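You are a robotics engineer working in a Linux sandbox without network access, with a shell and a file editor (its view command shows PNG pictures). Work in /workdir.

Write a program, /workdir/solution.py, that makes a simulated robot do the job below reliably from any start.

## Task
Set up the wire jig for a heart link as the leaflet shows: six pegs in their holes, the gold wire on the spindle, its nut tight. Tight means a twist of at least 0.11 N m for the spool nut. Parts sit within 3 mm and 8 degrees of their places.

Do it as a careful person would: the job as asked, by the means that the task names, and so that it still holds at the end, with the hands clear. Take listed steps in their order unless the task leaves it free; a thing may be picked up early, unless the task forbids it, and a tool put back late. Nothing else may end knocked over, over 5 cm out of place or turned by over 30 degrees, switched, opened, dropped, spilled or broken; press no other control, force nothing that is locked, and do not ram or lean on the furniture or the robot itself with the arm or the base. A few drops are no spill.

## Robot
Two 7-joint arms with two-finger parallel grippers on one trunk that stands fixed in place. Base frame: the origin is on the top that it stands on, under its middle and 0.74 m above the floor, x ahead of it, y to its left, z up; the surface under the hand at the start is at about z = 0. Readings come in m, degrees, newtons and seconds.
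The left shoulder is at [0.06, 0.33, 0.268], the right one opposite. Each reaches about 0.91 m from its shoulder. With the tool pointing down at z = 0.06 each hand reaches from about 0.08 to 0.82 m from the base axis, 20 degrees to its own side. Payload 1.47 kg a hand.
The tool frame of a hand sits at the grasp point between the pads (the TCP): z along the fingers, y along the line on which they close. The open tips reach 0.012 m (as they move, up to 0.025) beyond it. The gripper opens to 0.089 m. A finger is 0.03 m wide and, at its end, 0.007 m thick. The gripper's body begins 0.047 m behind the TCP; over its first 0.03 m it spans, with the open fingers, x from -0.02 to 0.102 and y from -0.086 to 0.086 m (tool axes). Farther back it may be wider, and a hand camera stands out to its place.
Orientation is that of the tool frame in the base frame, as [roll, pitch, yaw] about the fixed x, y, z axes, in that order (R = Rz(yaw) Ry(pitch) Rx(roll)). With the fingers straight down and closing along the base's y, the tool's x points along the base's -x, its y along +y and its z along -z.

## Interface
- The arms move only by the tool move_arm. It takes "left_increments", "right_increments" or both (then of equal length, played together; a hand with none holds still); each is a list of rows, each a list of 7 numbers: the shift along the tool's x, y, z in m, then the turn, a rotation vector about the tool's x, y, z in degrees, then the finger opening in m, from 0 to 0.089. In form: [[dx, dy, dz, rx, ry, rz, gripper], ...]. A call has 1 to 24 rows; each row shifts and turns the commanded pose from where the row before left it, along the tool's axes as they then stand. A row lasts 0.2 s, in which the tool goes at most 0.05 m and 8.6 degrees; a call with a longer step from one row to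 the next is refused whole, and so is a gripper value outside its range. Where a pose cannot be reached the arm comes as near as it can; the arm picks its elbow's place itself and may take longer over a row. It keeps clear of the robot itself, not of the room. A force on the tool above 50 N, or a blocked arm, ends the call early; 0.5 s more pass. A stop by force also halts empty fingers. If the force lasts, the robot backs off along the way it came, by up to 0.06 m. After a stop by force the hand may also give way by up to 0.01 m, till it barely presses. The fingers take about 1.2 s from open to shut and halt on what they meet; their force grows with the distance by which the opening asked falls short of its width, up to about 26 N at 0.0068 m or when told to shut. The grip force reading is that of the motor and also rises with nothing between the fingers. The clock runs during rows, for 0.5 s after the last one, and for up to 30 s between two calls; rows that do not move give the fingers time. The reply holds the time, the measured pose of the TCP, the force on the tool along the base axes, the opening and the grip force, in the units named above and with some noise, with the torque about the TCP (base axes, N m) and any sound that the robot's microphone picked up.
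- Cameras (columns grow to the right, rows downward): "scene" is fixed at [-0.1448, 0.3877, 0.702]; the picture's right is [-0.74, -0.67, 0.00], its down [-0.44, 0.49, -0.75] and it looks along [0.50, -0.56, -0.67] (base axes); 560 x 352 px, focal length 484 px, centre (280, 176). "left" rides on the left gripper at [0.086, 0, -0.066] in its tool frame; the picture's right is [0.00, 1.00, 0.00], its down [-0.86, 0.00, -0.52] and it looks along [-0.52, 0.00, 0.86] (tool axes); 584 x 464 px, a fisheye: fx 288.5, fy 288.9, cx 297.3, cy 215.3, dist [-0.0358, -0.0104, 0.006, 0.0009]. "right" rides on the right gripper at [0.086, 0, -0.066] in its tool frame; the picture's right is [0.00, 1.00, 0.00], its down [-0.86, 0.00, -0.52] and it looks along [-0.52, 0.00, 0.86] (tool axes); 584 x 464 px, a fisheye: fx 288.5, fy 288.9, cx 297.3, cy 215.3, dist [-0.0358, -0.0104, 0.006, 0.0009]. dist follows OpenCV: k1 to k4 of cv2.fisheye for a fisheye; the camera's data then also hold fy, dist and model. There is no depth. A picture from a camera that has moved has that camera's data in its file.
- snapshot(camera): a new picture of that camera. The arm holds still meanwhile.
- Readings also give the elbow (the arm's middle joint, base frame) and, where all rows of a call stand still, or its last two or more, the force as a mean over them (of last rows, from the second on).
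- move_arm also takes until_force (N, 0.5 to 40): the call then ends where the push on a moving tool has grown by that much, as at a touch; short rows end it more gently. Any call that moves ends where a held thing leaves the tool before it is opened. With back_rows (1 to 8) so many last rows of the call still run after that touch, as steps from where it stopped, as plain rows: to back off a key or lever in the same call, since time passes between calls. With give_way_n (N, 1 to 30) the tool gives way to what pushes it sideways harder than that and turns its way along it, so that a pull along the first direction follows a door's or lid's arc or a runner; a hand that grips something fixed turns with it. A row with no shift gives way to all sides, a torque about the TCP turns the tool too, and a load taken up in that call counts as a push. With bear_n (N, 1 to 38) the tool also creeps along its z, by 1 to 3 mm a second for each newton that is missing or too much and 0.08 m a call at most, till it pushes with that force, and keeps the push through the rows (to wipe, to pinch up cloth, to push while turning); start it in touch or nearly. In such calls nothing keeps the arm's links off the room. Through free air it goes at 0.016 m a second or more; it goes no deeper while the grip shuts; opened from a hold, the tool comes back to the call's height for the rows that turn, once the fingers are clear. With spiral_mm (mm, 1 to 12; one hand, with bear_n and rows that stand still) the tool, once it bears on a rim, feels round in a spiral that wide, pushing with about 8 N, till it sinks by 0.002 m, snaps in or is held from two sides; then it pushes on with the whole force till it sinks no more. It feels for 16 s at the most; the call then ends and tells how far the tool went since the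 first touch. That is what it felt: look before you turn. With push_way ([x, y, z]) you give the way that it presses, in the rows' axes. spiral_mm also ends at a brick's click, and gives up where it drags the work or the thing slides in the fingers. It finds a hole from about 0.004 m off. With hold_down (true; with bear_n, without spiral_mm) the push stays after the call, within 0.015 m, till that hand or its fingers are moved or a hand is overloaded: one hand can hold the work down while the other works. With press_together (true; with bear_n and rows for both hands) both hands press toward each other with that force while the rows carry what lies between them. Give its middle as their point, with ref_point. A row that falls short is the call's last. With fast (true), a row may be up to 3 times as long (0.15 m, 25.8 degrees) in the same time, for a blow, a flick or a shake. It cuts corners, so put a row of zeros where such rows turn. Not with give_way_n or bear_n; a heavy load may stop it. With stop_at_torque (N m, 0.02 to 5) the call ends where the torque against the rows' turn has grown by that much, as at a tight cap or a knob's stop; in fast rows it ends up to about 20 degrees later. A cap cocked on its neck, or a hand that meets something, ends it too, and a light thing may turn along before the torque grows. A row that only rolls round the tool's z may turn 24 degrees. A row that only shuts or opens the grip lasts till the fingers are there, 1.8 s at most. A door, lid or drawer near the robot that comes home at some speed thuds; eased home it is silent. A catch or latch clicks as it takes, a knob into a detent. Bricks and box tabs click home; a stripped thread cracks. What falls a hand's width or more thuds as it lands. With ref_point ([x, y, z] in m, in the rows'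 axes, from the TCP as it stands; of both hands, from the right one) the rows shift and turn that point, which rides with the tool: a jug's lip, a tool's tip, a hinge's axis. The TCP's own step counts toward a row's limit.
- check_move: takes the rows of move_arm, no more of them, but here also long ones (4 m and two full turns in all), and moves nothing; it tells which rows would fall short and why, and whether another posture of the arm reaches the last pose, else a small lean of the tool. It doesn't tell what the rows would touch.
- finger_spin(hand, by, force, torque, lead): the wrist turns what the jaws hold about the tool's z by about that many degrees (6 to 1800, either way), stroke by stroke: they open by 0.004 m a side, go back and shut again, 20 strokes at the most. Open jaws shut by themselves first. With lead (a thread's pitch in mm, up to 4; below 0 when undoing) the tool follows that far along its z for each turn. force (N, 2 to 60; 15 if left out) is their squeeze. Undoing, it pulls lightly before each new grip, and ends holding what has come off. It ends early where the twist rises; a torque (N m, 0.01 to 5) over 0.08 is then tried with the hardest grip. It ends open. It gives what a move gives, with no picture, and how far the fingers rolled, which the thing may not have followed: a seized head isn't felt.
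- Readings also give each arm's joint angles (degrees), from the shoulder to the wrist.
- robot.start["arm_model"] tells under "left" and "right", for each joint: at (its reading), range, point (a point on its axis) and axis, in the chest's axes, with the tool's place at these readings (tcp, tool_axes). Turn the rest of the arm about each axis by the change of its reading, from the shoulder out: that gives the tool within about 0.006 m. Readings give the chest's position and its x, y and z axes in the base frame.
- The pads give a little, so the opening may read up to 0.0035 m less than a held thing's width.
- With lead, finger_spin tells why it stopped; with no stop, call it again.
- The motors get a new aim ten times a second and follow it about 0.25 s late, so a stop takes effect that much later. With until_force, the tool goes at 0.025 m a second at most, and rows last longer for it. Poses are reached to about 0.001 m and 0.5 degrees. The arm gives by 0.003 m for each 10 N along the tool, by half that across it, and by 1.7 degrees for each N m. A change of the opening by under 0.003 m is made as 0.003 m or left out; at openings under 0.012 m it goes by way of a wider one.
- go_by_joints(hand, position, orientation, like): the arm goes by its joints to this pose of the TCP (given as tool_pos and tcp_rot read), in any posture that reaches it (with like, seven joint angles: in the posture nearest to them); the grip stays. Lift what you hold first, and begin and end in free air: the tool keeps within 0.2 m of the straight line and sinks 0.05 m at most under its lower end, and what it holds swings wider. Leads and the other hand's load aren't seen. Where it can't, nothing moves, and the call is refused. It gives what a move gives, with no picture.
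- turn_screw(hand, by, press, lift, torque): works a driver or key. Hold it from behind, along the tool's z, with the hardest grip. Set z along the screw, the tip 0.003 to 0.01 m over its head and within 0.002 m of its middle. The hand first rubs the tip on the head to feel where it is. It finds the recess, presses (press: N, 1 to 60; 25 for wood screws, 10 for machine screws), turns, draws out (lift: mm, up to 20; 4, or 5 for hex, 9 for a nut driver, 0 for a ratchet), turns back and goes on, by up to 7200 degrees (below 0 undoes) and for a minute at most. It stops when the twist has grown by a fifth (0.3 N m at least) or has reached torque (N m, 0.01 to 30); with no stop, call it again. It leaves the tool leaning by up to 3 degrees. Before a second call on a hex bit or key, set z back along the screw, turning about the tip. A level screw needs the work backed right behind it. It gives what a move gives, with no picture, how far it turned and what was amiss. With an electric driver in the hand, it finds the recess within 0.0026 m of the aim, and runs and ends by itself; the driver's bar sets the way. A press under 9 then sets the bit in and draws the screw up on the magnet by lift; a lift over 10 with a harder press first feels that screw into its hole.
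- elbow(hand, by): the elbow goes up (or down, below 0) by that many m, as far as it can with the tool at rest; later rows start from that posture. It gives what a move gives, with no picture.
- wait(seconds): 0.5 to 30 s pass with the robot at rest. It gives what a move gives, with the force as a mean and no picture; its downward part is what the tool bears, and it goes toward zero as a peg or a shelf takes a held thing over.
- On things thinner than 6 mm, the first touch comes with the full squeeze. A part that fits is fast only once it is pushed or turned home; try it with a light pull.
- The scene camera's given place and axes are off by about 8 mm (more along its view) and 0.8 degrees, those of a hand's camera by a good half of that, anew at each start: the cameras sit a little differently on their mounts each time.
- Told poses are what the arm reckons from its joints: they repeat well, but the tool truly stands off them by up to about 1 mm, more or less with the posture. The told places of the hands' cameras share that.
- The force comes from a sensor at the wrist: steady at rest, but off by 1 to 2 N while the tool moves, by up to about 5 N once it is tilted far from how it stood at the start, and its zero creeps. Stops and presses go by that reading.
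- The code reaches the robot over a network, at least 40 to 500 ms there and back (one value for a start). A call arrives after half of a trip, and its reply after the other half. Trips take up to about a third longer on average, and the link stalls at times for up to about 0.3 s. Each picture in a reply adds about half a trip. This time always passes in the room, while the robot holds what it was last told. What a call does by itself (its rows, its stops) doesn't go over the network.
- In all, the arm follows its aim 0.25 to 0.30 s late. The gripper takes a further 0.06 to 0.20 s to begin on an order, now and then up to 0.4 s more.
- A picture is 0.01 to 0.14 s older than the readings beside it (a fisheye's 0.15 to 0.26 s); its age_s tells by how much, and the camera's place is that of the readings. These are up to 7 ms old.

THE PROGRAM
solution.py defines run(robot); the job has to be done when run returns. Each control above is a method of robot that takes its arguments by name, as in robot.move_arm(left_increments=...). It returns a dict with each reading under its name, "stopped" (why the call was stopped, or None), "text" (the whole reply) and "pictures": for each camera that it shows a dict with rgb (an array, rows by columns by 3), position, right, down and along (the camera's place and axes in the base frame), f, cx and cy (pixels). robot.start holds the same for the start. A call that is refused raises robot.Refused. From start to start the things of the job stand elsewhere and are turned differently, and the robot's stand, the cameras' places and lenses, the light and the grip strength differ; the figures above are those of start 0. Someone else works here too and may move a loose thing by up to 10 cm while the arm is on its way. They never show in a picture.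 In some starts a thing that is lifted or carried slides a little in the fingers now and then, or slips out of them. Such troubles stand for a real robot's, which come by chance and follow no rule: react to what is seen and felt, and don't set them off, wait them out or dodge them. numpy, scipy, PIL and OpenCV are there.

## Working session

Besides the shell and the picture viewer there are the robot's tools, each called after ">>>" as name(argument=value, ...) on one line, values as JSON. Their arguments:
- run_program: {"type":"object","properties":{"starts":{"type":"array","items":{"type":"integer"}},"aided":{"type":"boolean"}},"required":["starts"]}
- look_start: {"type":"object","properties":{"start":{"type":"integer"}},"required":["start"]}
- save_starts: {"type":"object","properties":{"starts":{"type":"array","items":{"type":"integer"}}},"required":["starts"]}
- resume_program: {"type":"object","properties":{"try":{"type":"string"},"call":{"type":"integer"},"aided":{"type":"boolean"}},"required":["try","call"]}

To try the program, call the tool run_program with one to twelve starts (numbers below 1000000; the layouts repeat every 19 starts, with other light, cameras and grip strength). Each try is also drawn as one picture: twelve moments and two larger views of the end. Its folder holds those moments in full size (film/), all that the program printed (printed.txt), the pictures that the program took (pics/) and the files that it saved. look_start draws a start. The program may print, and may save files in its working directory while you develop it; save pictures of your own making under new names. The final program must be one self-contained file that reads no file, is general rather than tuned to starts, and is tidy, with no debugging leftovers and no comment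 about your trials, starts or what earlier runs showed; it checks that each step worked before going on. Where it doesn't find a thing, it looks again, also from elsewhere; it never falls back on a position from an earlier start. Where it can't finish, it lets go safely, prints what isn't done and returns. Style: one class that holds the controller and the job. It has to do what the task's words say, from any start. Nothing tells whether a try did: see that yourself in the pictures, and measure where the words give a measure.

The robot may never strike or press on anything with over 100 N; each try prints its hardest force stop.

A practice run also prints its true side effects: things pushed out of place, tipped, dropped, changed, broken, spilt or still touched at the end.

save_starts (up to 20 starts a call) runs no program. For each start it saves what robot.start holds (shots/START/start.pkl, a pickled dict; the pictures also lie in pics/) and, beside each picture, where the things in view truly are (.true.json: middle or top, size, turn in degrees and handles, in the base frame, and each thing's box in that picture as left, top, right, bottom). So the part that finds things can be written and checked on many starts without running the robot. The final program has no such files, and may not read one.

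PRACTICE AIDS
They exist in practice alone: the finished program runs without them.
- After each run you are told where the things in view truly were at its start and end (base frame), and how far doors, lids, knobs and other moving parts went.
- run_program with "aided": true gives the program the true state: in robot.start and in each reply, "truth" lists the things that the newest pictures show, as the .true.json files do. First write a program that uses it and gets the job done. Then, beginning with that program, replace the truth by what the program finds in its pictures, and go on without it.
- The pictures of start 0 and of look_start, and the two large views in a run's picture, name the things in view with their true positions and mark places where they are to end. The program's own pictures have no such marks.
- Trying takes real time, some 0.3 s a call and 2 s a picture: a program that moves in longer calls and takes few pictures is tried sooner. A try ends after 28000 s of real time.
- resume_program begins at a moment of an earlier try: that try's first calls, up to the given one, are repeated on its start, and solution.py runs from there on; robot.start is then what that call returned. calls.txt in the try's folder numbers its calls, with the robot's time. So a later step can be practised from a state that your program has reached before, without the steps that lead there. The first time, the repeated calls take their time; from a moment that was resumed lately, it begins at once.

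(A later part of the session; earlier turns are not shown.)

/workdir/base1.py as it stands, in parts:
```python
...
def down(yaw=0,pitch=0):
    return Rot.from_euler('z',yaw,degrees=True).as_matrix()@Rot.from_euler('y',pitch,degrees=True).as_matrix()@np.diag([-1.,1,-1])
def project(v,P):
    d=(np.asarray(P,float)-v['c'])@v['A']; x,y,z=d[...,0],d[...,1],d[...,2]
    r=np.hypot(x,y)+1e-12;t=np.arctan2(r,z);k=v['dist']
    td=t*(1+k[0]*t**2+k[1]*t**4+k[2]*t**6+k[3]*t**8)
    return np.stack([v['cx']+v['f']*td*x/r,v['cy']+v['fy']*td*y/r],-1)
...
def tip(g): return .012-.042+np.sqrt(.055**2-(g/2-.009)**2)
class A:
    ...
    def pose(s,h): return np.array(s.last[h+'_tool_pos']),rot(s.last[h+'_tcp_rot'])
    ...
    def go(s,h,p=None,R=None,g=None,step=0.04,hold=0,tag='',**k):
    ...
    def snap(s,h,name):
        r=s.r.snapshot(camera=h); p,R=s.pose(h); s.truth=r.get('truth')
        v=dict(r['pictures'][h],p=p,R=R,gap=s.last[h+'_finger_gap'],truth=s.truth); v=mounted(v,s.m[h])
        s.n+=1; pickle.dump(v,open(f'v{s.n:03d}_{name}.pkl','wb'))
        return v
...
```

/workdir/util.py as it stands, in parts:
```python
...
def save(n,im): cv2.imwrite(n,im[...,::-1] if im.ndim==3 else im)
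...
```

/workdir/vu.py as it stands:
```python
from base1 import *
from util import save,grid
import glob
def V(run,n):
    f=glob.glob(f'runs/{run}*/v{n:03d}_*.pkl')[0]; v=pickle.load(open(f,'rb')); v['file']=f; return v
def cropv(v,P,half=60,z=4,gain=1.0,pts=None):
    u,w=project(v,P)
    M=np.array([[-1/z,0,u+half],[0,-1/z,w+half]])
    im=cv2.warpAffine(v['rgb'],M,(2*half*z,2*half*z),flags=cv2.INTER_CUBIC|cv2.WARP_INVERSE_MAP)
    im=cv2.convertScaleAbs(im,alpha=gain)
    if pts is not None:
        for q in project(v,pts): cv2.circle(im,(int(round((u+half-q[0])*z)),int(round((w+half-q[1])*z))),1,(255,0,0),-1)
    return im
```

>>> resume_program(try="005_start13", call=139, aided=true)

```text
start 13: the program ran to its end; ended at 432 s after 71 calls; force stops 0; side effects: none; picture: runs/006_start13/film.png
truly, at the start (base frame, m): large peg middle [0.304, 0.1, 0.022], turned -42.0 degrees; large peg middle [0.364, 0.187, 0.022], turned -118.0 degrees; slim peg middle [0.32, 0.215, 0.03], turned -90.0 degrees; slim peg middle [0.24, 0.27, 0.03], turned -90.0 degrees; medium peg middle [0.416, 0.229, 0.025], turned 142.0 degrees; medium peg middle [0.296, 0.299, 0.025], turned -14.0 degrees; jig spool middle [0.234, -0.202, 0.029], turned 59.0 degrees; spool nut middle [0.24, -0.319, 0.017], turned -167.0 degrees; leaflet middle [0.57, -0.03, 0.133], turned -90.0 degrees; wire jig middle [0.285, -0.03, 0.049], turned -90.0 degrees; work board middle [0.3, -0.03, 0.011], turned -90.0 degrees
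truly, at the end (base frame, m): large peg middle [0.386, 0.138, 0.022], turned -80.0 degrees; large peg middle [0.295, -0.018, 0.04], turned -116.0 degrees; slim peg middle [0.267, 0.01, 0.046], turned -104.0 degrees; slim peg middle [0.267, -0.018, 0.046], turned -92.0 degrees; medium peg middle [0.321, -0.003, 0.044], turned 105.0 degrees; medium peg middle [0.239, -0.004, 0.043], turned -14.0 degrees; jig spool middle [0.281, -0.098, 0.057], turned 62.0 degrees; spool nut middle [0.281, -0.098, 0.085], turned -133.0 degrees; wire jig middle [0.281, -0.036, 0.049], turned -90.0 degrees; work board middle [0.3, -0.03, 0.011], turned -90.0 degrees; leaflet middle [0.57, -0.03, 0.133], turned -90.0 degrees
end (1 is at the shoulder); short by 0.082 m and 0.0 degrees; no clear posture reaches the last pose from here)', 'pictures': {}}
[0.19, -0.32, 0.035] {'stopped': None, 'text': 'right hand would fall short: row 1 (row 1: joint 2, 4 at its end (1 is at the shoulder); short by 0.053 m and 0.0 degrees; another posture of the arm reaches the last pose)', 'right hand would fall short': 'row 1 (row 1: joint 2, 4 at its end (1 is at the shoulder); short by 0.053 m and 0.0 degrees; another posture of the arm reaches the last pose)', 'pictures': {}}
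 go err [ 0.2  0.3 -0.1] 429.6 [0.2502, -0.3297, 0.1699] [179.9, 0.1, -0.1] F [0.5, -0.1, -0.1] M [0.01, 0.07, -0.01] gap 0.0 16.0   
-180
[0.152, -0.336, 0.035] {'stopped': None, 'text': 'right hand would fall short: row 1 (row 1: joint 2, 4 at its end (1 is at the shoulder); short by 0.082 m and 0.0 degrees; no clear posture reaches the last pose from here)', 'right hand would fall short': 'row 1 (row 1: joint 2, 4 at its end (1 is at the shoulder); short by 0.082 m and 0.0 degrees; no clear posture reaches the last pose from here)', 'pictures': {}}
[0.19, -0.32, 0.035] {'stopped': None, 'text': 'right hand would fall short: row 1 (row 1: joint 2, 4 at its end (1 is at the shoulder); short by 0.054 m and 0.0 degrees; another posture of the arm reaches the last pose)', 'right hand would fall short': 'row 1 (row 1: joint 2, 4 at its end (1 is at the shoulder); short by 0.054 m and 0.0 degrees; another posture of the arm reaches the last pose)', 'pictures': {}}
 go err [ 0.1 -0.4  0.3] 431.7 [0.2501, -0.3304, 0.1703] [-179.8, -0.2, -44.7] F [0.5, 0.1, -0.2] M [-0.01, 0.07, -0.01] gap 0.0 16.2   
-225
[0.152, -0.336, 0.035] {'stopped': None, 'text': 'right hand would fall short: row 1 (row 1: joint 2, 4 at its end (1 is at the shoulder); short by 0.082 m and 0.0 degrees; no clear posture reaches the last pose from here)', 'right hand would fall short': 'row 1 (row 1: joint 2, 4 at its end (1 is at the shoulder); short by 0.082 m and 0.0 degrees; no clear posture reaches the last pose from here)', 'pictures': {}}
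[0.19, -0.32, 0.035] {'stopped': None, 'text': 'right hand would fall short: row 1 (row 1: joint 2, 4 at its end (1 is at the shoulder); short by 0.054 m and 0.0 degrees; another posture of the arm reaches the last pose)', 'right hand would fall short': 'row 1 (row 1: joint 2, 4 at its end (1 is at the shoulder); short by 0.054 m and 0.0 degrees; another posture of the arm reaches the last pose)', 'pictures': {}}
```

```bash
cd /workdir; sed 's/; the commanded pose.*//; s/(right hand).*//' runs/006_start13/printed.txt | tail -n +6 | head -n -12 | cut -c1-420
```

```text
calib right [ 0.0878  0.001  -0.0728 -0.4183 -0.4225  1.5227  0.2849  0.0017  0.0371  0.0071] 0.13722574027110568 [np.int64(39), np.int64(36), np.int64(34), np.int64(34), np.int64(36)]
 go err [ 0.   0.1 -0.6] 207.7 [0.2851, 0.002, 0.1297] [179.9, -0.1, 89.9] F [0.5, 0.5, -0.4] M [-0.09, 0.06, -0.01] gap 0.0889 0.1   
 go err [-0.3  0.2 -0.2] 209.7 [0.2337, -0.2018, 0.1598] [179.8, -0.2, 90.0] F [0.3, 0.3, -0.4] M [-0.06, 0.04, -0.01] gap 0.0679 0.0   
 go err [0.1    0.     0.6932] 211.1 [0.2341, -0.202, 0.086] [-179.6, 0.3, 90.0] F [0.6, 0.6, -0.2] M [-0.1, 0.08, -0.01] gap 0.0679 0.0   
  fit [ 234.1531 -201.9267] 0.20243231040844661
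 go err [-0.1531 -0.1733  0.0932] 212.9 [0.234, -0.2021, 0.0504] [179.9, -0.1, 90.1] F [0.2, 0.3, -0.3] M [-0.05, 0.02, -0.01] gap 0.0679 0.0   
  fit [ 234.1141 -202.0437] 0.32951629304864816
  free [ 234.1425 -201.6325    9.3099   25.7606    4.5893] 0.22010682578717222
 go err [-0.2141 -0.0563  0.1932] 214.0 [0.2339, -0.2021, 0.0505] [179.9, -0.2, 90.1] F [0.5, 0.4, -0.3] M [-0.07, 0.05, -0.01] gap 0.0679 0.0   
close go err [0.  0.  0.1] 216.0 [0.2339, -0.2021, 0.0506] [179.9, -0.1, 90.1] F [0.3, 0.4, 0.1] M [-0.09, 0.06, -0.02] gap 0.0511 27.1   
  in tool [-0.0166  0.1416 41.6003]
 go err [ 0.1 -0.4 -0.2] 217.5 [0.234, -0.2025, 0.0804] [179.9, -0.2, 90.1] F [0.2, 0.3, -0.9] M [-0.06, 0.02, -0.02] gap 0.0511 27.6   
 go err [0.1 0.8 0. ] 218.7 [0.234, -0.2013, 0.17] [-180.0, 0.4, 90.0] F [0.5, 0.7, -0.8] M [-0.12, 0.05, -0.02] gap 0.0511 27.0   
 go err [ 1.1426  0.6357 -0.8   ] 220.4 [0.2867, -0.0917, 0.1692] [-180.0, 0.0, 90.1] F [0.3, 0.3, -1.0] M [-0.04, 0.02, -0.02] gap 0.0511 27.5   
 go err [-1.0158 -0.6809  0.9138] 221.6 [0.2844, -0.093, 0.1366] [180.0, -0.1, 89.6] F [0.7, 0.2, -0.6] M [-0.04, 0.09, -0.01] gap 0.0511 26.4   
  hand4 [-1.3991  0.1404 42.316 ] 1.029873748074238 0.323909272932727
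  hand2 [0.0433 0.1408] 0.33260105249019234
 go err [ 0.3834 -0.721  -0.7862] 222.9 [0.2858, -0.0931, 0.1349] [-180.0, -0.1, 90.1] F [0.3, 0.4, -0.7] M [-0.07, 0.03, -0.01] gap 0.0511 27.0   
  hand4 [-1.0805  0.1542 42.129 ] 0.8506237139356753 0.28055516955174653
  hand2 [0.0413 0.1605] 0.29154376823289563
 go err [0.4031 0.3771 0.3138] 224.2 [0.2858, -0.092, 0.136] [-180.0, -0.1, 90.1] F [0.6, 0.1, -0.8] M [-0.03, 0.07, -0.02] gap 0.0511 26.8   
  off [0.4029 0.4499 5.314 ]
insert go err [-0.3 -0.1 -0. ] 228.6 [0.2855, -0.0921, 0.121] [-179.9, -0.1, 90.1] F [0.3, 0.4, -1.1] M [-0.07, 0.04, -0.02] gap 0.0511 26.5   
  off [ 0.0303  0.3498 -9.6863]
insert go err [0.1 0.4 3.7] 233.8 [0.2856, -0.0917, 0.0787] [-180.0, -0.1, 90.1] F [-0.1, 0.0, 0.2] M [-0.03, 0.02, -0.02] gap 0.0511 26.5 stopped in row 23 
  off [  0.2029   0.7499 -51.986 ]
open go err [0. 0. 0.] 235.2 [0.2856, -0.0917, 0.0787] [-180.0, -0.1, 90.1] F [0.3, 0.1, -0.1] M [-0.02, 0.04, -0.02] gap 0.0644 0.1   
 go err [-0.5 -0.1  0.9] 237.0 [0.2851, -0.0918, 0.1709] [179.9, 0.3, 90.1] F [0.4, 0.1, -0.2] M [-0.03, 0.04, -0.02] gap 0.0644 0.1   
[{'name': 'jig spool', 'centre': [0.286, -0.092, 0.057], 'size': [0.052, 0.052, 0.039], 'yaw': 59.0, 'tilt': 0, 'foot_top_z': [0.037, 0.076]}, {'name': 'spool nut', 'centre': [0.24, -0.319, 0.017], 'size': [0.028, 0.028, 0.015], 'yaw': -167.0, 'tilt': 0, 'foot_top_z': [0.009, 0.024]}]
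 go err [-1.   0.5 -1.2] 239.0 [0.239, -0.3185, 0.1588] [-179.8, -0.5, 89.7] F [0.4, 0.4, -0.2] M [-0.05, 0.07, -0.01] gap 0.0445 0.1   
 go err [ 0.     -0.4     0.2277] 240.5 [0.24, -0.3194, 0.073] [-179.9, 0.6, 90.2] F [0.4, 0.6, -0.5] M [-0.08, 0.05, -0.02] gap 0.0445 0.0   
  fit [ 240.2871 -318.1425] 0.649067813085982
 go err [ 0.4129 -0.5575  0.5277] 243.0 [0.2407, -0.3187, 0.0383] [179.9, -0.4, 90.0] F [0.4, 0.4, -0.2] M [-0.06, 0.06, -0.01] gap 0.0445 0.0   
  fit [ 239.9736 -319.1952] 0.9190941556431262
  free [ 240.1925 -316.6132   11.676    12.8031    4.0998] 0.09361852685718425
 go err [ 0.8264  0.4952 -0.6723] 244.1 [0.2408, -0.3187, 0.0371] [179.9, 0.2, 90.0] F [0.3, 0.6, -0.2] M [-0.09, 0.05, -0.01] gap 0.0445 0.0   
close go err [ 0.1 -0.1  0. ] 245.5 [0.2409, -0.3188, 0.0371] [179.9, 0.2, 90.0] F [0.4, 0.4, 0.2] M [-0.08, 0.05, -0.01] gap 0.0273 28.0   
  in tool [-0.2971 -0.9755 28.0995]
 go err [-1.2  0.   1. ] 246.8 [0.2397, -0.3188, 0.0681] [179.9, 0.2, 90.0] F [0.5, 0.1, -1.0] M [-0.03, 0.07, -0.02] gap 0.0273 27.9   
 go err [ 0.4 -0.5 -1.2] 248.0 [0.2413, -0.3193, 0.1688] [-179.6, -0.2, 89.9] F [0.5, 0.4, -1.1] M [-0.06, 0.05, -0.02] gap 0.0273 27.7   
 go err [0.6426 0.2357 0.8   ] 249.9 [0.2862, -0.0921, 0.1708] [179.7, 0.0, 89.9] F [0.5, 0.1, -0.6] M [-0.02, 0.04, -0.01] gap 0.0273 27.7   
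 go err [-0.4329 -0.4614  0.1146] 251.3 [0.2861, -0.0925, 0.1223] [179.9, 0.1, 89.9] F [0.3, 0.4, -0.6] M [-0.06, 0.04, -0.01] gap 0.0273 27.6   
  hand4 [-7.6318  0.1038 34.4827] 1.1364491878820948 0.13123455338587167
  hand2 [-0.4803  0.1063] 0.6594264445726898
 go err [ 0.7489 -0.2446  0.0146] 252.6 [0.2862, -0.0921, 0.1222] [-179.6, 0.1, 90.4] F [0.5, -0.1, -0.9] M [0.0, 0.06, -0.02] gap 0.0273 27.4   
  hand4 [-7.5824  0.1018 34.4428] 1.076056125056059 0.12737829110366472
  hand2 [-0.5629  0.037 ] 0.6762738333754559
 go err [-0.5204 -0.3272 -0.1854] 253.9 [0.285, -0.0921, 0.122] [179.9, 0.1, 89.9] F [0.2, 0.0, -0.7] M [-0.01, 0.03, -0.01] gap 0.0273 28.2   
  off [-0.4724 -0.3764  4.8158]
insert go err [-0.3  0.1  5.8] 257.0 [0.2847, -0.092, 0.1128] [179.9, 0.2, 89.9] F [0.2, -1.6, -1.2] M [-0.08, 0.06, -0.02] gap 0.0273 28.2 stopped in row 13 
  off [-0.7725 -0.3254 -4.3831]
spin 310.1 [0.2845, -0.0924, 0.1086] [-179.6, -0.1, -90.4] F [0.1, 0.1, -0.3] M [-0.02, 0.01, -0.02] gap 0.0413 0.1   [('fingers rolled', 900.0), ('strokes', 6)]
[{'name': 'spool nut', 'centre': [0.285, -0.092, 0.089], 'size': [0.028, 0.028, 0.015], 'yaw': 14.0, 'tilt': 0, 'foot_top_z': [0.081, 0.096]}]
spin 371.6 [0.2855, -0.0928, 0.1046] [-179.7, -0.7, -91.2] F [0.2, -0.1, -0.3] M [0.0, 0.03, -0.01] gap 0.0413 0.1   [('fingers rolled', 900.0), ('strokes', 6)]
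[{'name': 'spool nut', 'centre': [0.285, -0.092, 0.086], 'size': [0.028, 0.028, 0.015], 'yaw': -166.0, 'tilt': 0, 'foot_top_z': [0.078, 0.093]}]
spin 408.0 [0.2844, -0.0921, 0.1027] [179.4, -1.1, -29.3] F [0.4, -0.2, -0.3] M [0.02, 0.05, -0.01] gap 0.0413 0.1 the twist at the wrist rose to the torque asked for  [('fingers rolled', 343.0), ('strokes', 4)]
[{'name': 'spool nut', 'centre': [0.285, -0.092, 0.085], 'size': [0.028, 0.028, 0.015], 'yaw': -164.0, 'tilt': 0, 'foot_top_z': [0.077, 0.092]}]
spin 420.5 [0.2841, -0.092, 0.1026] [179.5, -1.1, -31.5] F [0.5, -0.1, 0.0] M [0.01, 0.06, -0.01] gap 0.0413 0.1 the twist at the wrist rose to the torque asked for  [('fingers rolled', 1.0), ('strokes', 2)]
[{'name': 'spool nut', 'centre': [0.285, -0.092, 0.085], 'size': [0.028, 0.028, 0.015], 'yaw': -166.0, 'tilt': 0, 'foot_top_z': [0.077, 0.092]}]
 go err [  0.    0.5 -24.3] 423.3 [0.2847, -0.0915, 0.1457] [179.5, -0.2, 46.3] F [0.2, -0.2, 0.0] M [0.02, 0.02, -0.02] gap 0.0 15.6 stopped in row 11 
[{'name': 'jig spool', 'centre': [0.281, -0.098, 0.057], 'size': [0.052, 0.052, 0.039], 'yaw': 62.0, 'tilt': 0, 'foot_top_z': [0.037, 0.076]}, {'name': 'spool nut', 'centre': [0.281, -0.098, 0.085], 'size': [0.028, 0.028, 0.015], 'yaw': -133.0, 'tilt': 0, 'foot_top_z': [0.077, 0.092]}]
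 go err [-0.3  0.  -0.2] 425.5 [0.2497, -0.33, 0.1698] [-179.8, -0.5, 90.1] F [0.5, 0.6, 0.0] M [-0.09, 0.07, -0.01] gap 0.0 16.1   
-90
[0.152, -0.336, 0.035] {'stopped': None, 'text': 'right hand would fall short: row 1 (row 1: joint 2, 4 at its end (1 is at the shoulder); short by 0.081 m and 0.0 degrees; no clear posture reaches the last pose from here)', 'right hand would fall short': 'row 1 (row 1: joint 2, 4 at its end (1 is at the shoulder); short by 0.081 m and 0.0 degrees; no clear posture reaches the last pose from here)', 'pictures': {}}
[0.19, -0.32, 0.035] {'stopped': None, 'text': 'right hand would fall short: row 1 (row 1: joint 2, 4 at its end (1 is at the shoulder); short by 0.053 m and 0.0 degrees; no clear posture reaches the last pose from here; it does with the tool turned by [0.0, 15.0, 0.0] degrees about the base axes)', 'right hand would fall short': 'row 1 (row 1: joint 2, 4 at its end (1 is at the shoulder); short by 0.053 m and 0.0 de
```

```bash
cd /workdir; cat base1.py - > solution.py <<'E'
def frame(z,x):
    z=np.array(z,float);x=np.array(x,float);z/=np.linalg.norm(z);x-=z*(x@z);x/=np.linalg.norm(x);return np.stack([x,np.cross(z,x),z],1)
def run(robot):
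    a=A(robot)
    def chk(h,poses,g=.045):
        p0,R0=a.pose(h);rows=[]
        for p,R in poses:
            rows.append([float(x) for x in list(R0.T@(np.array(p)-p0))+list(Rot.from_matrix(R0.T@R).as_rotvec(degrees=True))+[g]]);p0,R0=np.array(p),R
        r=robot.check_move(**{h+'_increments':rows})
        return r['text'][:230].replace('hand would fall short','SHORT').replace('(1 is at the shoulder)','')
    def J(h): print('   ',h,a.last[h+'_joint angles'],a.last[h+'_elbow'])
    a.go('right',[0.25,-0.6,0.25],down(-45)); J('right')
    a.go('left',[.3,-.1,.17],down(90),g=.045)
    for p in ([.152,-.336,.037],[.19,-.325,.037],[.153,-.143,.037],[.23,-.416,.037]):
        for yaw in (0,45,90,135,180,225,265):
            print(p,yaw,chk('left',[([.3,-.1,.17],down(yaw)),(p[:2]+[.15],down(yaw)),(p,down(yaw))]))
    a.go('left',[.3,.4,.2],down(0))
    a.go('right',[.3,-.3,.17],down(-90),g=.045)
    for p in ([.152,-.336,.037],[.19,-.325,.037],[.166,-.234,.037],[.153,-.143,.037]):
        for yaw,pitch in ((-180,-10),(-180,-20),(-135,-20),(-90,0),(0,20)):
            print(p,yaw,pitch,chk('right',[([.3,-.3,.17],down(yaw)),(np.array(p)-down(yaw,pitch)[:,2]*.1,down(yaw,pitch)),(p,down(yaw,pitch))]))
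    H=np.array([.36,0,.2])
    a.go('left',[.36,.2,.25],down(90),g=.004); a.go('right',[.36,-.2,.25],down(0),g=.036)
    RA=frame([0,-1,0],[0,0,1]); RB=frame([0,1,0],[-1,0,0])
    a.go('left',H+[0,.035,0],RA);J('left')
    a.go('right',H-[0,.1,0],RB);J('right')
    a.snap('right','far');a.snap('left','far')
    for d in (.06,.04,.03,.02):
        a.go('right',H-[0,d,0],RB,step=.01,until_force=5)
    a.snap('right','near');a.snap('left','near')
    a.go('right',H-[0,.12,0],RB)
    a.go('left',H+[0,.1,.03],down(90));a.go('left',None,down(180));a.go('left',H+[0,.017,.018],down(270));J('left')
    for d in (.06,.04,.03,.023):
        a.go('right',H-[0,d,0],RB,step=.01,until_force=5)
    a.snap('right','near');a.snap('left','near')
E
```

```text
(no output)
```

>>> run_program(starts=[0], aided=true)

```text
start 0: the program ran to its end; ended at 57 s after 74 calls; force stops 0; side effects: none; picture: runs/007_start0/film.png
truly, at the start (base frame, m): large peg middle [0.235, 0.001, 0.022], turned -156.0 degrees; large peg middle [0.417, -0.067, 0.022], turned -140.0 degrees; slim peg middle [0.32, 0.115, 0.03], turned -90.0 degrees; slim peg middle [0.24, 0.17, 0.03], turned -90.0 degrees; medium peg middle [0.364, 0.159, 0.025], turned 45.0 degrees; medium peg middle [0.357, 0.104, 0.025], turned -18.0 degrees; jig spool middle [0.331, -0.279, 0.029], turned -52.0 degrees; spool nut middle [0.152, -0.336, 0.017], turned 31.0 degrees; wire jig middle [0.285, -0.13, 0.049], turned -90.0 degrees; leaflet middle [0.569, -0.152, 0.133], turned -91.0 degrees; work board middle [0.3, -0.13, 0.011], turned -90.0 degrees
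truly, at the end (base frame, m): large peg middle [0.235, 0.001, 0.022], turned -156.0 degrees; large peg middle [0.417, -0.067, 0.022], turned -140.0 degrees; slim peg middle [0.32, 0.115, 0.03], turned -90.0 degrees; slim peg middle [0.24, 0.17, 0.03], turned -90.0 degrees; medium peg middle [0.364, 0.159, 0.025], turned 45.0 degrees; medium peg middle [0.357, 0.104, 0.025], turned -18.0 degrees; jig spool middle [0.331, -0.279, 0.029], turned -52.0 degrees; spool nut middle [0.152, -0.336, 0.017], turned 31.0 degrees; wire jig middle [0.285, -0.13, 0.049], turned -90.0 degrees; work board middle [0.3, -0.13, 0.011], turned -90.0 degrees; leaflet middle [0.569, -0.152, 0.133], turned -91.0 degrees
ry row is in reach
[0.153, -0.143, 0.037] -90 0 every row is in reach
[0.153, -0.143, 0.037] 0 20 every row is in reach
 go err [-0.6 -0.7  0.1] 22.7 [0.3594, 0.1993, 0.2501] [-179.8, 0.0, -90.1] F [0.0, 0.0, 0.2] M [0.0, -0.01, -0.01] gap 0.0036 0.1   
 go err [ 0.3 -0.1  0.4] 25.8 [0.3603, -0.2001, 0.2504] [-179.9, 0.0, 179.9] F [0.0, 0.1, 0.0] M [-0.02, -0.01, 0.0] gap 0.0365 0.0   
 go err [-0.7 -0.3  0.5] 29.0 [0.3593, 0.0347, 0.2005] [126.7, -89.8, -36.7] F [0.9, -0.2, 0.1] M [0.03, 0.01, -0.13] gap 0.0036 0.0   
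    left [103.2, -75.2, -91.9, 156.8, 56.3, 17.7, -143.1] [0.1758, 0.5939, 0.3409]
 go err [-0.5  0.3  0.9] 32.1 [0.3595, -0.0997, 0.2009] [89.6, 0.0, -179.6] F [0.0, -0.1, 0.3] M [-0.06, -0.01, 0.0] gap 0.0365 0.1   
    right [81.4, -99.0, -108.8, 160.8, -24.7, 27.3, -175.3] [0.0661, -0.6211, 0.2051]
 go err [ 0.7 -0.7 -0.5] 34.9 [0.3607, -0.0607, 0.1995] [89.8, 0.0, 180.0] F [-0.1, -0.4, 0.0] M [0.0, 0.0, -0.01] gap 0.0365 0.0   
 go err [0.  0.8 0.7] 36.4 [0.36, -0.0392, 0.2007] [90.2, -0.3, -179.9] F [0.2, -0.3, -0.2] M [0.03, 0.0, 0.01] gap 0.0365 0.1   
 go err [-0.2 -0.2 -0.5] 37.5 [0.3598, -0.0302, 0.1995] [90.3, 0.5, 180.0] F [0.2, -0.2, 0.2] M [-0.02, -0.01, 0.02] gap 0.0365 0.1   
 go err [-0.3 -0.2  0.5] 38.6 [0.3597, -0.0202, 0.2005] [89.7, 0.0, 179.8] F [0.3, -0.1, -0.1] M [0.02, -0.01, 0.03] gap 0.0365 0.0   
 go err [0.2 0.1 0.3] 40.5 [0.3602, -0.1199, 0.2003] [90.1, -0.3, 179.8] F [0.0, -0.1, 0.0] M [0.01, 0.0, -0.02] gap 0.0365 0.0   
 go err [1.3 0.4 0. ] 43.6 [0.3613, 0.1004, 0.23] [-179.8, 0.2, -89.8] F [0.0, -0.6, -0.3] M [0.07, 0.02, -0.01] gap 0.0036 0.1   
 go err [-0.3  0.1 -0.1] 46.7 [0.361, 0.1005, 0.2299] [179.7, 0.1, -0.2] F [0.2, 0.0, 0.1] M [-0.01, 0.02, 0.01] gap 0.0036 0.0   
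 go err [-0.2  0.   0.5] 49.8 [0.3598, 0.017, 0.2185] [-179.8, -0.1, 90.2] F [0.2, 0.2, 0.1] M [-0.04, 0.03, 0.0] gap 0.0036 0.1   
    left [30.6, -6.2, 15.1, 125.2, 2.0, 61.0, 134.8] [0.0691, 0.309, 0.565]
 go err [-0.3  0.7  0.1] 52.9 [0.3597, -0.0593, 0.2001] [90.1, 0.3, 179.9] F [0.2, 0.1, -0.2] M [0.03, -0.01, 0.02] gap 0.0365 0.1   
 go err [-0.3 -0.2  0. ] 54.4 [0.3597, -0.0402, 0.2] [89.7, -0.1, 180.0] F [0.3, 0.1, -0.1] M [0.02, 0.0, 0.04] gap 0.0365 0.0   
 go err [ 1.1 -0.2 -0.4] 55.5 [0.3611, -0.0302, 0.1996] [90.5, -0.1, -180.0] F [0.3, -0.1, -0.1] M [0.02, -0.01, 0.02] gap 0.0365 0.0   
 go err [-0.7 -0.2  0.5] 56.4 [0.3593, -0.0232, 0.2005] [89.7, -0.1, -180.0] F [0.2, 0.1, -0.2] M [0.03, -0.02, 0.02] gap 0.0365 0.1
```

```bash
cd /workdir; grep -v "go err" runs/007_start0/printed.txt | cut -c1-190 | sed 's/degrees//g; s/every row is in reach/OK/; s/no clear posture reaches the last pose from here/NOPOST/; s/another posture of the arm reaches the last pose/OTHERPOST/'| head -50
```

```text
    right [22.3, -61.5, -53.7, 135.9, -44.9, 91.1, -146.8] [-0.148, -0.4609, 0.4351]
[0.152, -0.336, 0.037] 0 left SHORT: row 2, 3 (row 2: the arm would meet the other arm; short by 0.103 m and 0.0 ; NOPOST)
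[0.152, -0.336, 0.037] 45 left SHORT: row 2, 3 (row 2: the arm would meet the other arm; short by 0.109 m and 0.0 ; NOPOST)
[0.152, -0.336, 0.037] 90 left SHORT: row 2, 3 (row 2: the arm would meet the other arm; short by 0.064 m and 0.0 ; NOPOST)
[0.152, -0.336, 0.037] 135 left SHORT: row 2, 3 (row 2: the arm would meet the other arm; short by 0.061 m and 0.0 ; NOPOST)
[0.152, -0.336, 0.037] 180 left SHORT: row 2, 3 (row 2: the arm would meet the other arm; short by 0.055 m and 0.0 ; NOPOST)
[0.152, -0.336, 0.037] 225 left SHORT: row 2, 3 (row 2: the arm would meet the other arm; short by 0.058 m and 0.0 ; NOPOST)
[0.152, -0.336, 0.037] 265 left SHORT: row 2, 3 (row 2: the arm would meet the other arm; short by 0.06 m and 0.0 ; NOPOST)
[0.19, -0.325, 0.037] 0 left SHORT: row 2, 3 (row 2: the arm would meet the other arm; short by 0.047 m and 0.0 ; NOPOST)
[0.19, -0.325, 0.037] 45 left SHORT: row 2, 3 (row 2: the arm would meet the other arm; short by 0.059 m and 0.0 ; NOPOST; it does with the t
[0.19, -0.325, 0.037] 90 left SHORT: row 2, 3 (row 2: the arm would meet the other arm; short by 0.022 m and 0.0 ; NOPOST; it does with the t
[0.19, -0.325, 0.037] 135 OK
[0.19, -0.325, 0.037] 180 left SHORT: row 2 (row 2: the arm would meet the other arm; short by 0.007 m and 0.0 ; OTHERPOST)
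[0.19, -0.325, 0.037] 225 OK
[0.19, -0.325, 0.037] 265 left SHORT: row 2, 3 (row 2: the arm would meet the other arm; short by 0.02 m and 0.0 ; NOPOST; it does with the t
[0.153, -0.143, 0.037] 0 OK
[0.153, -0.143, 0.037] 45 OK
[0.153, -0.143, 0.037] 90 OK
[0.153, -0.143, 0.037] 135 OK
[0.153, -0.143, 0.037] 180 OK
[0.153, -0.143, 0.037] 225 OK
[0.153, -0.143, 0.037] 265 OK
[0.23, -0.416, 0.037] 0 left SHORT: row 2, 3 (row 2: the arm is stretched; short by 0.06 m and 0.0 ; NOPOST)
[0.23, -0.416, 0.037] 45 left SHORT: row 2, 3 (row 2: the arm is stretched; short by 0.059 m and 0.0 ; NOPOST; it does with the tool turned b
[0.23, -0.416, 0.037] 90 left SHORT: row 2, 3 (row 2: the arm is stretched; short by 0.059 m and 0.0 ; NOPOST; it does with the tool turned b
[0.23, -0.416, 0.037] 135 left SHORT: row 2, 3 (row 2: the arm is stretched; short by 0.059 m and 0.0 ; NOPOST; it does with the tool turned 
[0.23, -0.416, 0.037] 180 left SHORT: row 2, 3 (row 2: the arm is stretched; short by 0.059 m and 0.0 ; NOPOST; it does with the tool turned 
[0.23, -0.416, 0.037] 225 left SHORT: row 2, 3 (row 2: the arm is stretched; short by 0.059 m and 0.0 ; NOPOST; it does with the tool turned 
[0.23, -0.416, 0.037] 265 left SHORT: row 2, 3 (row 2: the arm is stretched; short by 0.059 m and 0.0 ; NOPOST; it does with the tool turned 
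[0.152, -0.336, 0.037] -180 -10 right SHORT: row 3 (row 3: the arm would meet the robot's body; short by 0.087 m and 0.0 ; NOPOST)
[0.152, -0.336, 0.037] -180 -20 right SHORT: row 3 (row 3: the arm would meet the robot's body; short by 0.036 m and 0.0 ; NOPOST)
[0.152, -0.336, 0.037] -135 -20 right SHORT: row 3 (row 3: the arm would meet the robot's body; short by 0.078 m and 0.0 ; NOPOST)
[0.152, -0.336, 0.037] -90 0 right SHORT: row 2, 3 (row 2: the arm would meet the robot's body; short by 0.052 m and 0.0 ; NOPOST)
[0.152, -0.336, 0.037] 0 20 right SHORT: row 2, 3 (row 2: the arm would meet the robot's body; short by 0.039 m and 6.0 ; NOPOST)
[0.19, -0.325, 0.037] -180 -10 OK
[0.19, -0.325, 0.037] -180 -20 OK
[0.19, -0.325, 0.037] -135 -20 OK
[0.19, -0.325, 0.037] -90 0 right SHORT: row 2, 3 (row 2: the arm would meet the robot's body; short by 0.014 m and 0.0 ; NOPOST; it does wit
[0.19, -0.325, 0.037] 0 20 right SHORT: row 3 (row 3: the arm would meet the robot's body; short by 0.034 m and 0.0 ; NOPOST; it does with th
[0.166, -0.234, 0.037] -180 -10 OK
[0.166, -0.234, 0.037] -180 -20 OK
[0.166, -0.234, 0.037] -135 -20 OK
[0.166, -0.234, 0.037] -90 0 right SHORT: row 3 (row 3: joint 2, 4 at its end ; short by 0.058 m and 0.0 ; OTHERPOST)
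[0.166, -0.234, 0.037] 0 20 OK
[0.153, -0.143, 0.037] -180 -10 OK
[0.153, -0.143, 0.037] -180 -20 OK
[0.153, -0.143, 0.037] -135 -20 OK
[0.153, -0.143, 0.037] -90 0 OK
[0.153, -0.143, 0.037] 0 20 OK
    left [103.2, -75.2, -91.9, 156.8, 56.3, 17.7, -143.1] [0.1758, 0.5939, 0.3409]
```

View /workdir/runs/007_start0/film.png

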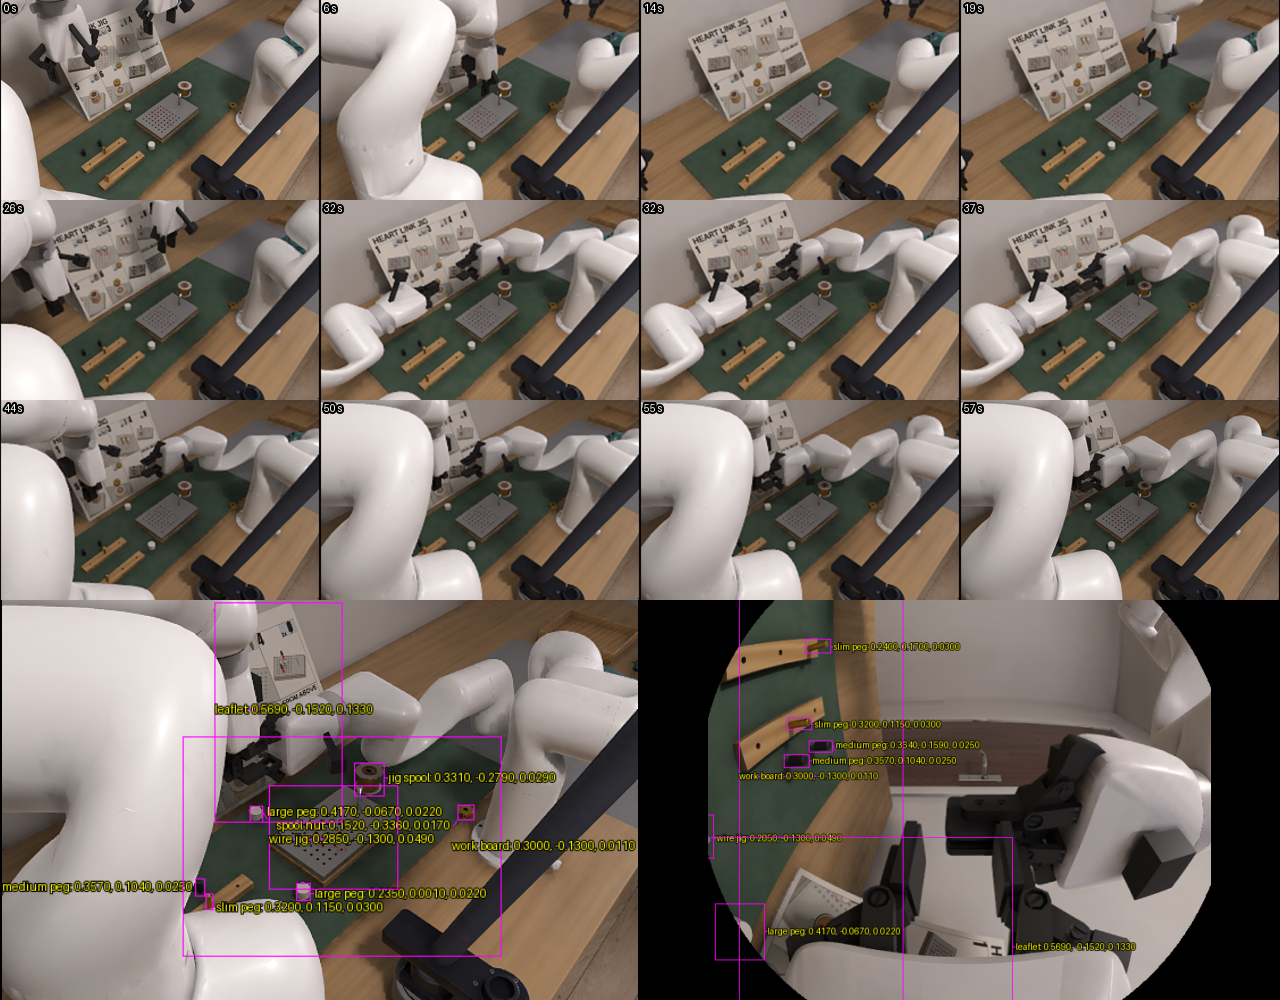

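```bash
cd /workdir; python3 - <<'E'
from vu import *
import itertools
def boxes(gap):
    h=gap/2;t=tip(gap);B=[]
    for s in (1,-1):
        for x,y0,y1,z0,z1 in ((.015,h,h+.008,t-.04,t),(.011,h,h+.016,t-.06,t-.02),(.012,h,h+.03,t-.075,t-.04)):
            B.append(([-x,s*y0,z0],[x,s*y1,z1]))
    B.append(([-.025,-.06,-.11],[.04,.06,-.047])); B.append(([.07,-.018,-.095],[.105,.018,-.05]))
    return B
def draw(v,w,z=2):
    im=cv2.resize(cv2.convertScaleAbs(v['rgb'],alpha=2),None,fx=z,fy=z,interpolation=cv2.INTER_CUBIC)
    for lo,hi in boxes(w['gap']):
        C=np.array(list(itertools.product(*zip(lo,hi))))
        for i in range(8):
            for j in range(i):
                if bin(i^j).count('1')==1:
                    P=w['p']+np.linspace(C[i],C[j],8)@w['R'].T
                    cv2.polylines(im,[np.round((project(v,P)+.5)*z-.5).astype(np.int32)],False,(255,0,0),1)
    return im
a=draw(V('007',5),V('007',6))[150:750,450:1168]; b=draw(V('007',2),V('007',1))[150:750,200:918]
n=[cropv(V('006',k),V('006',k)['p']+V('006',k)['R']@[0,0,dz],44,4,1.2) for k,dz in ((12,.05),(13,.016),(14,.016),(21,.05))]
top=np.hstack([a,b]); bot=np.hstack(n); bot=np.pad(bot,((0,0),(0,top.shape[1]-bot.shape[1]),(0,0)))
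save('a.png',np.vstack([top,bot]))
E
ls runs/006_start13 | tr '\n' ' '
```

```text
calls.txt film film.png pics printed.txt solution.py v001_cal.pkl v002_cal.pkl v003_cal.pkl v004_cal.pkl v005_cal.pkl v006_look.pkl v007_around.pkl v008_hover.pkl v009_hover.pkl v010_in.pkl v011_after.pkl v012_look.pkl v013_around.pkl v014_hover.pkl v015_hover.pkl v016_on.pkl v017_spun.pkl v018_spun.pkl v019_spun.pkl v020_spun.pkl v021_after.pkl 
```

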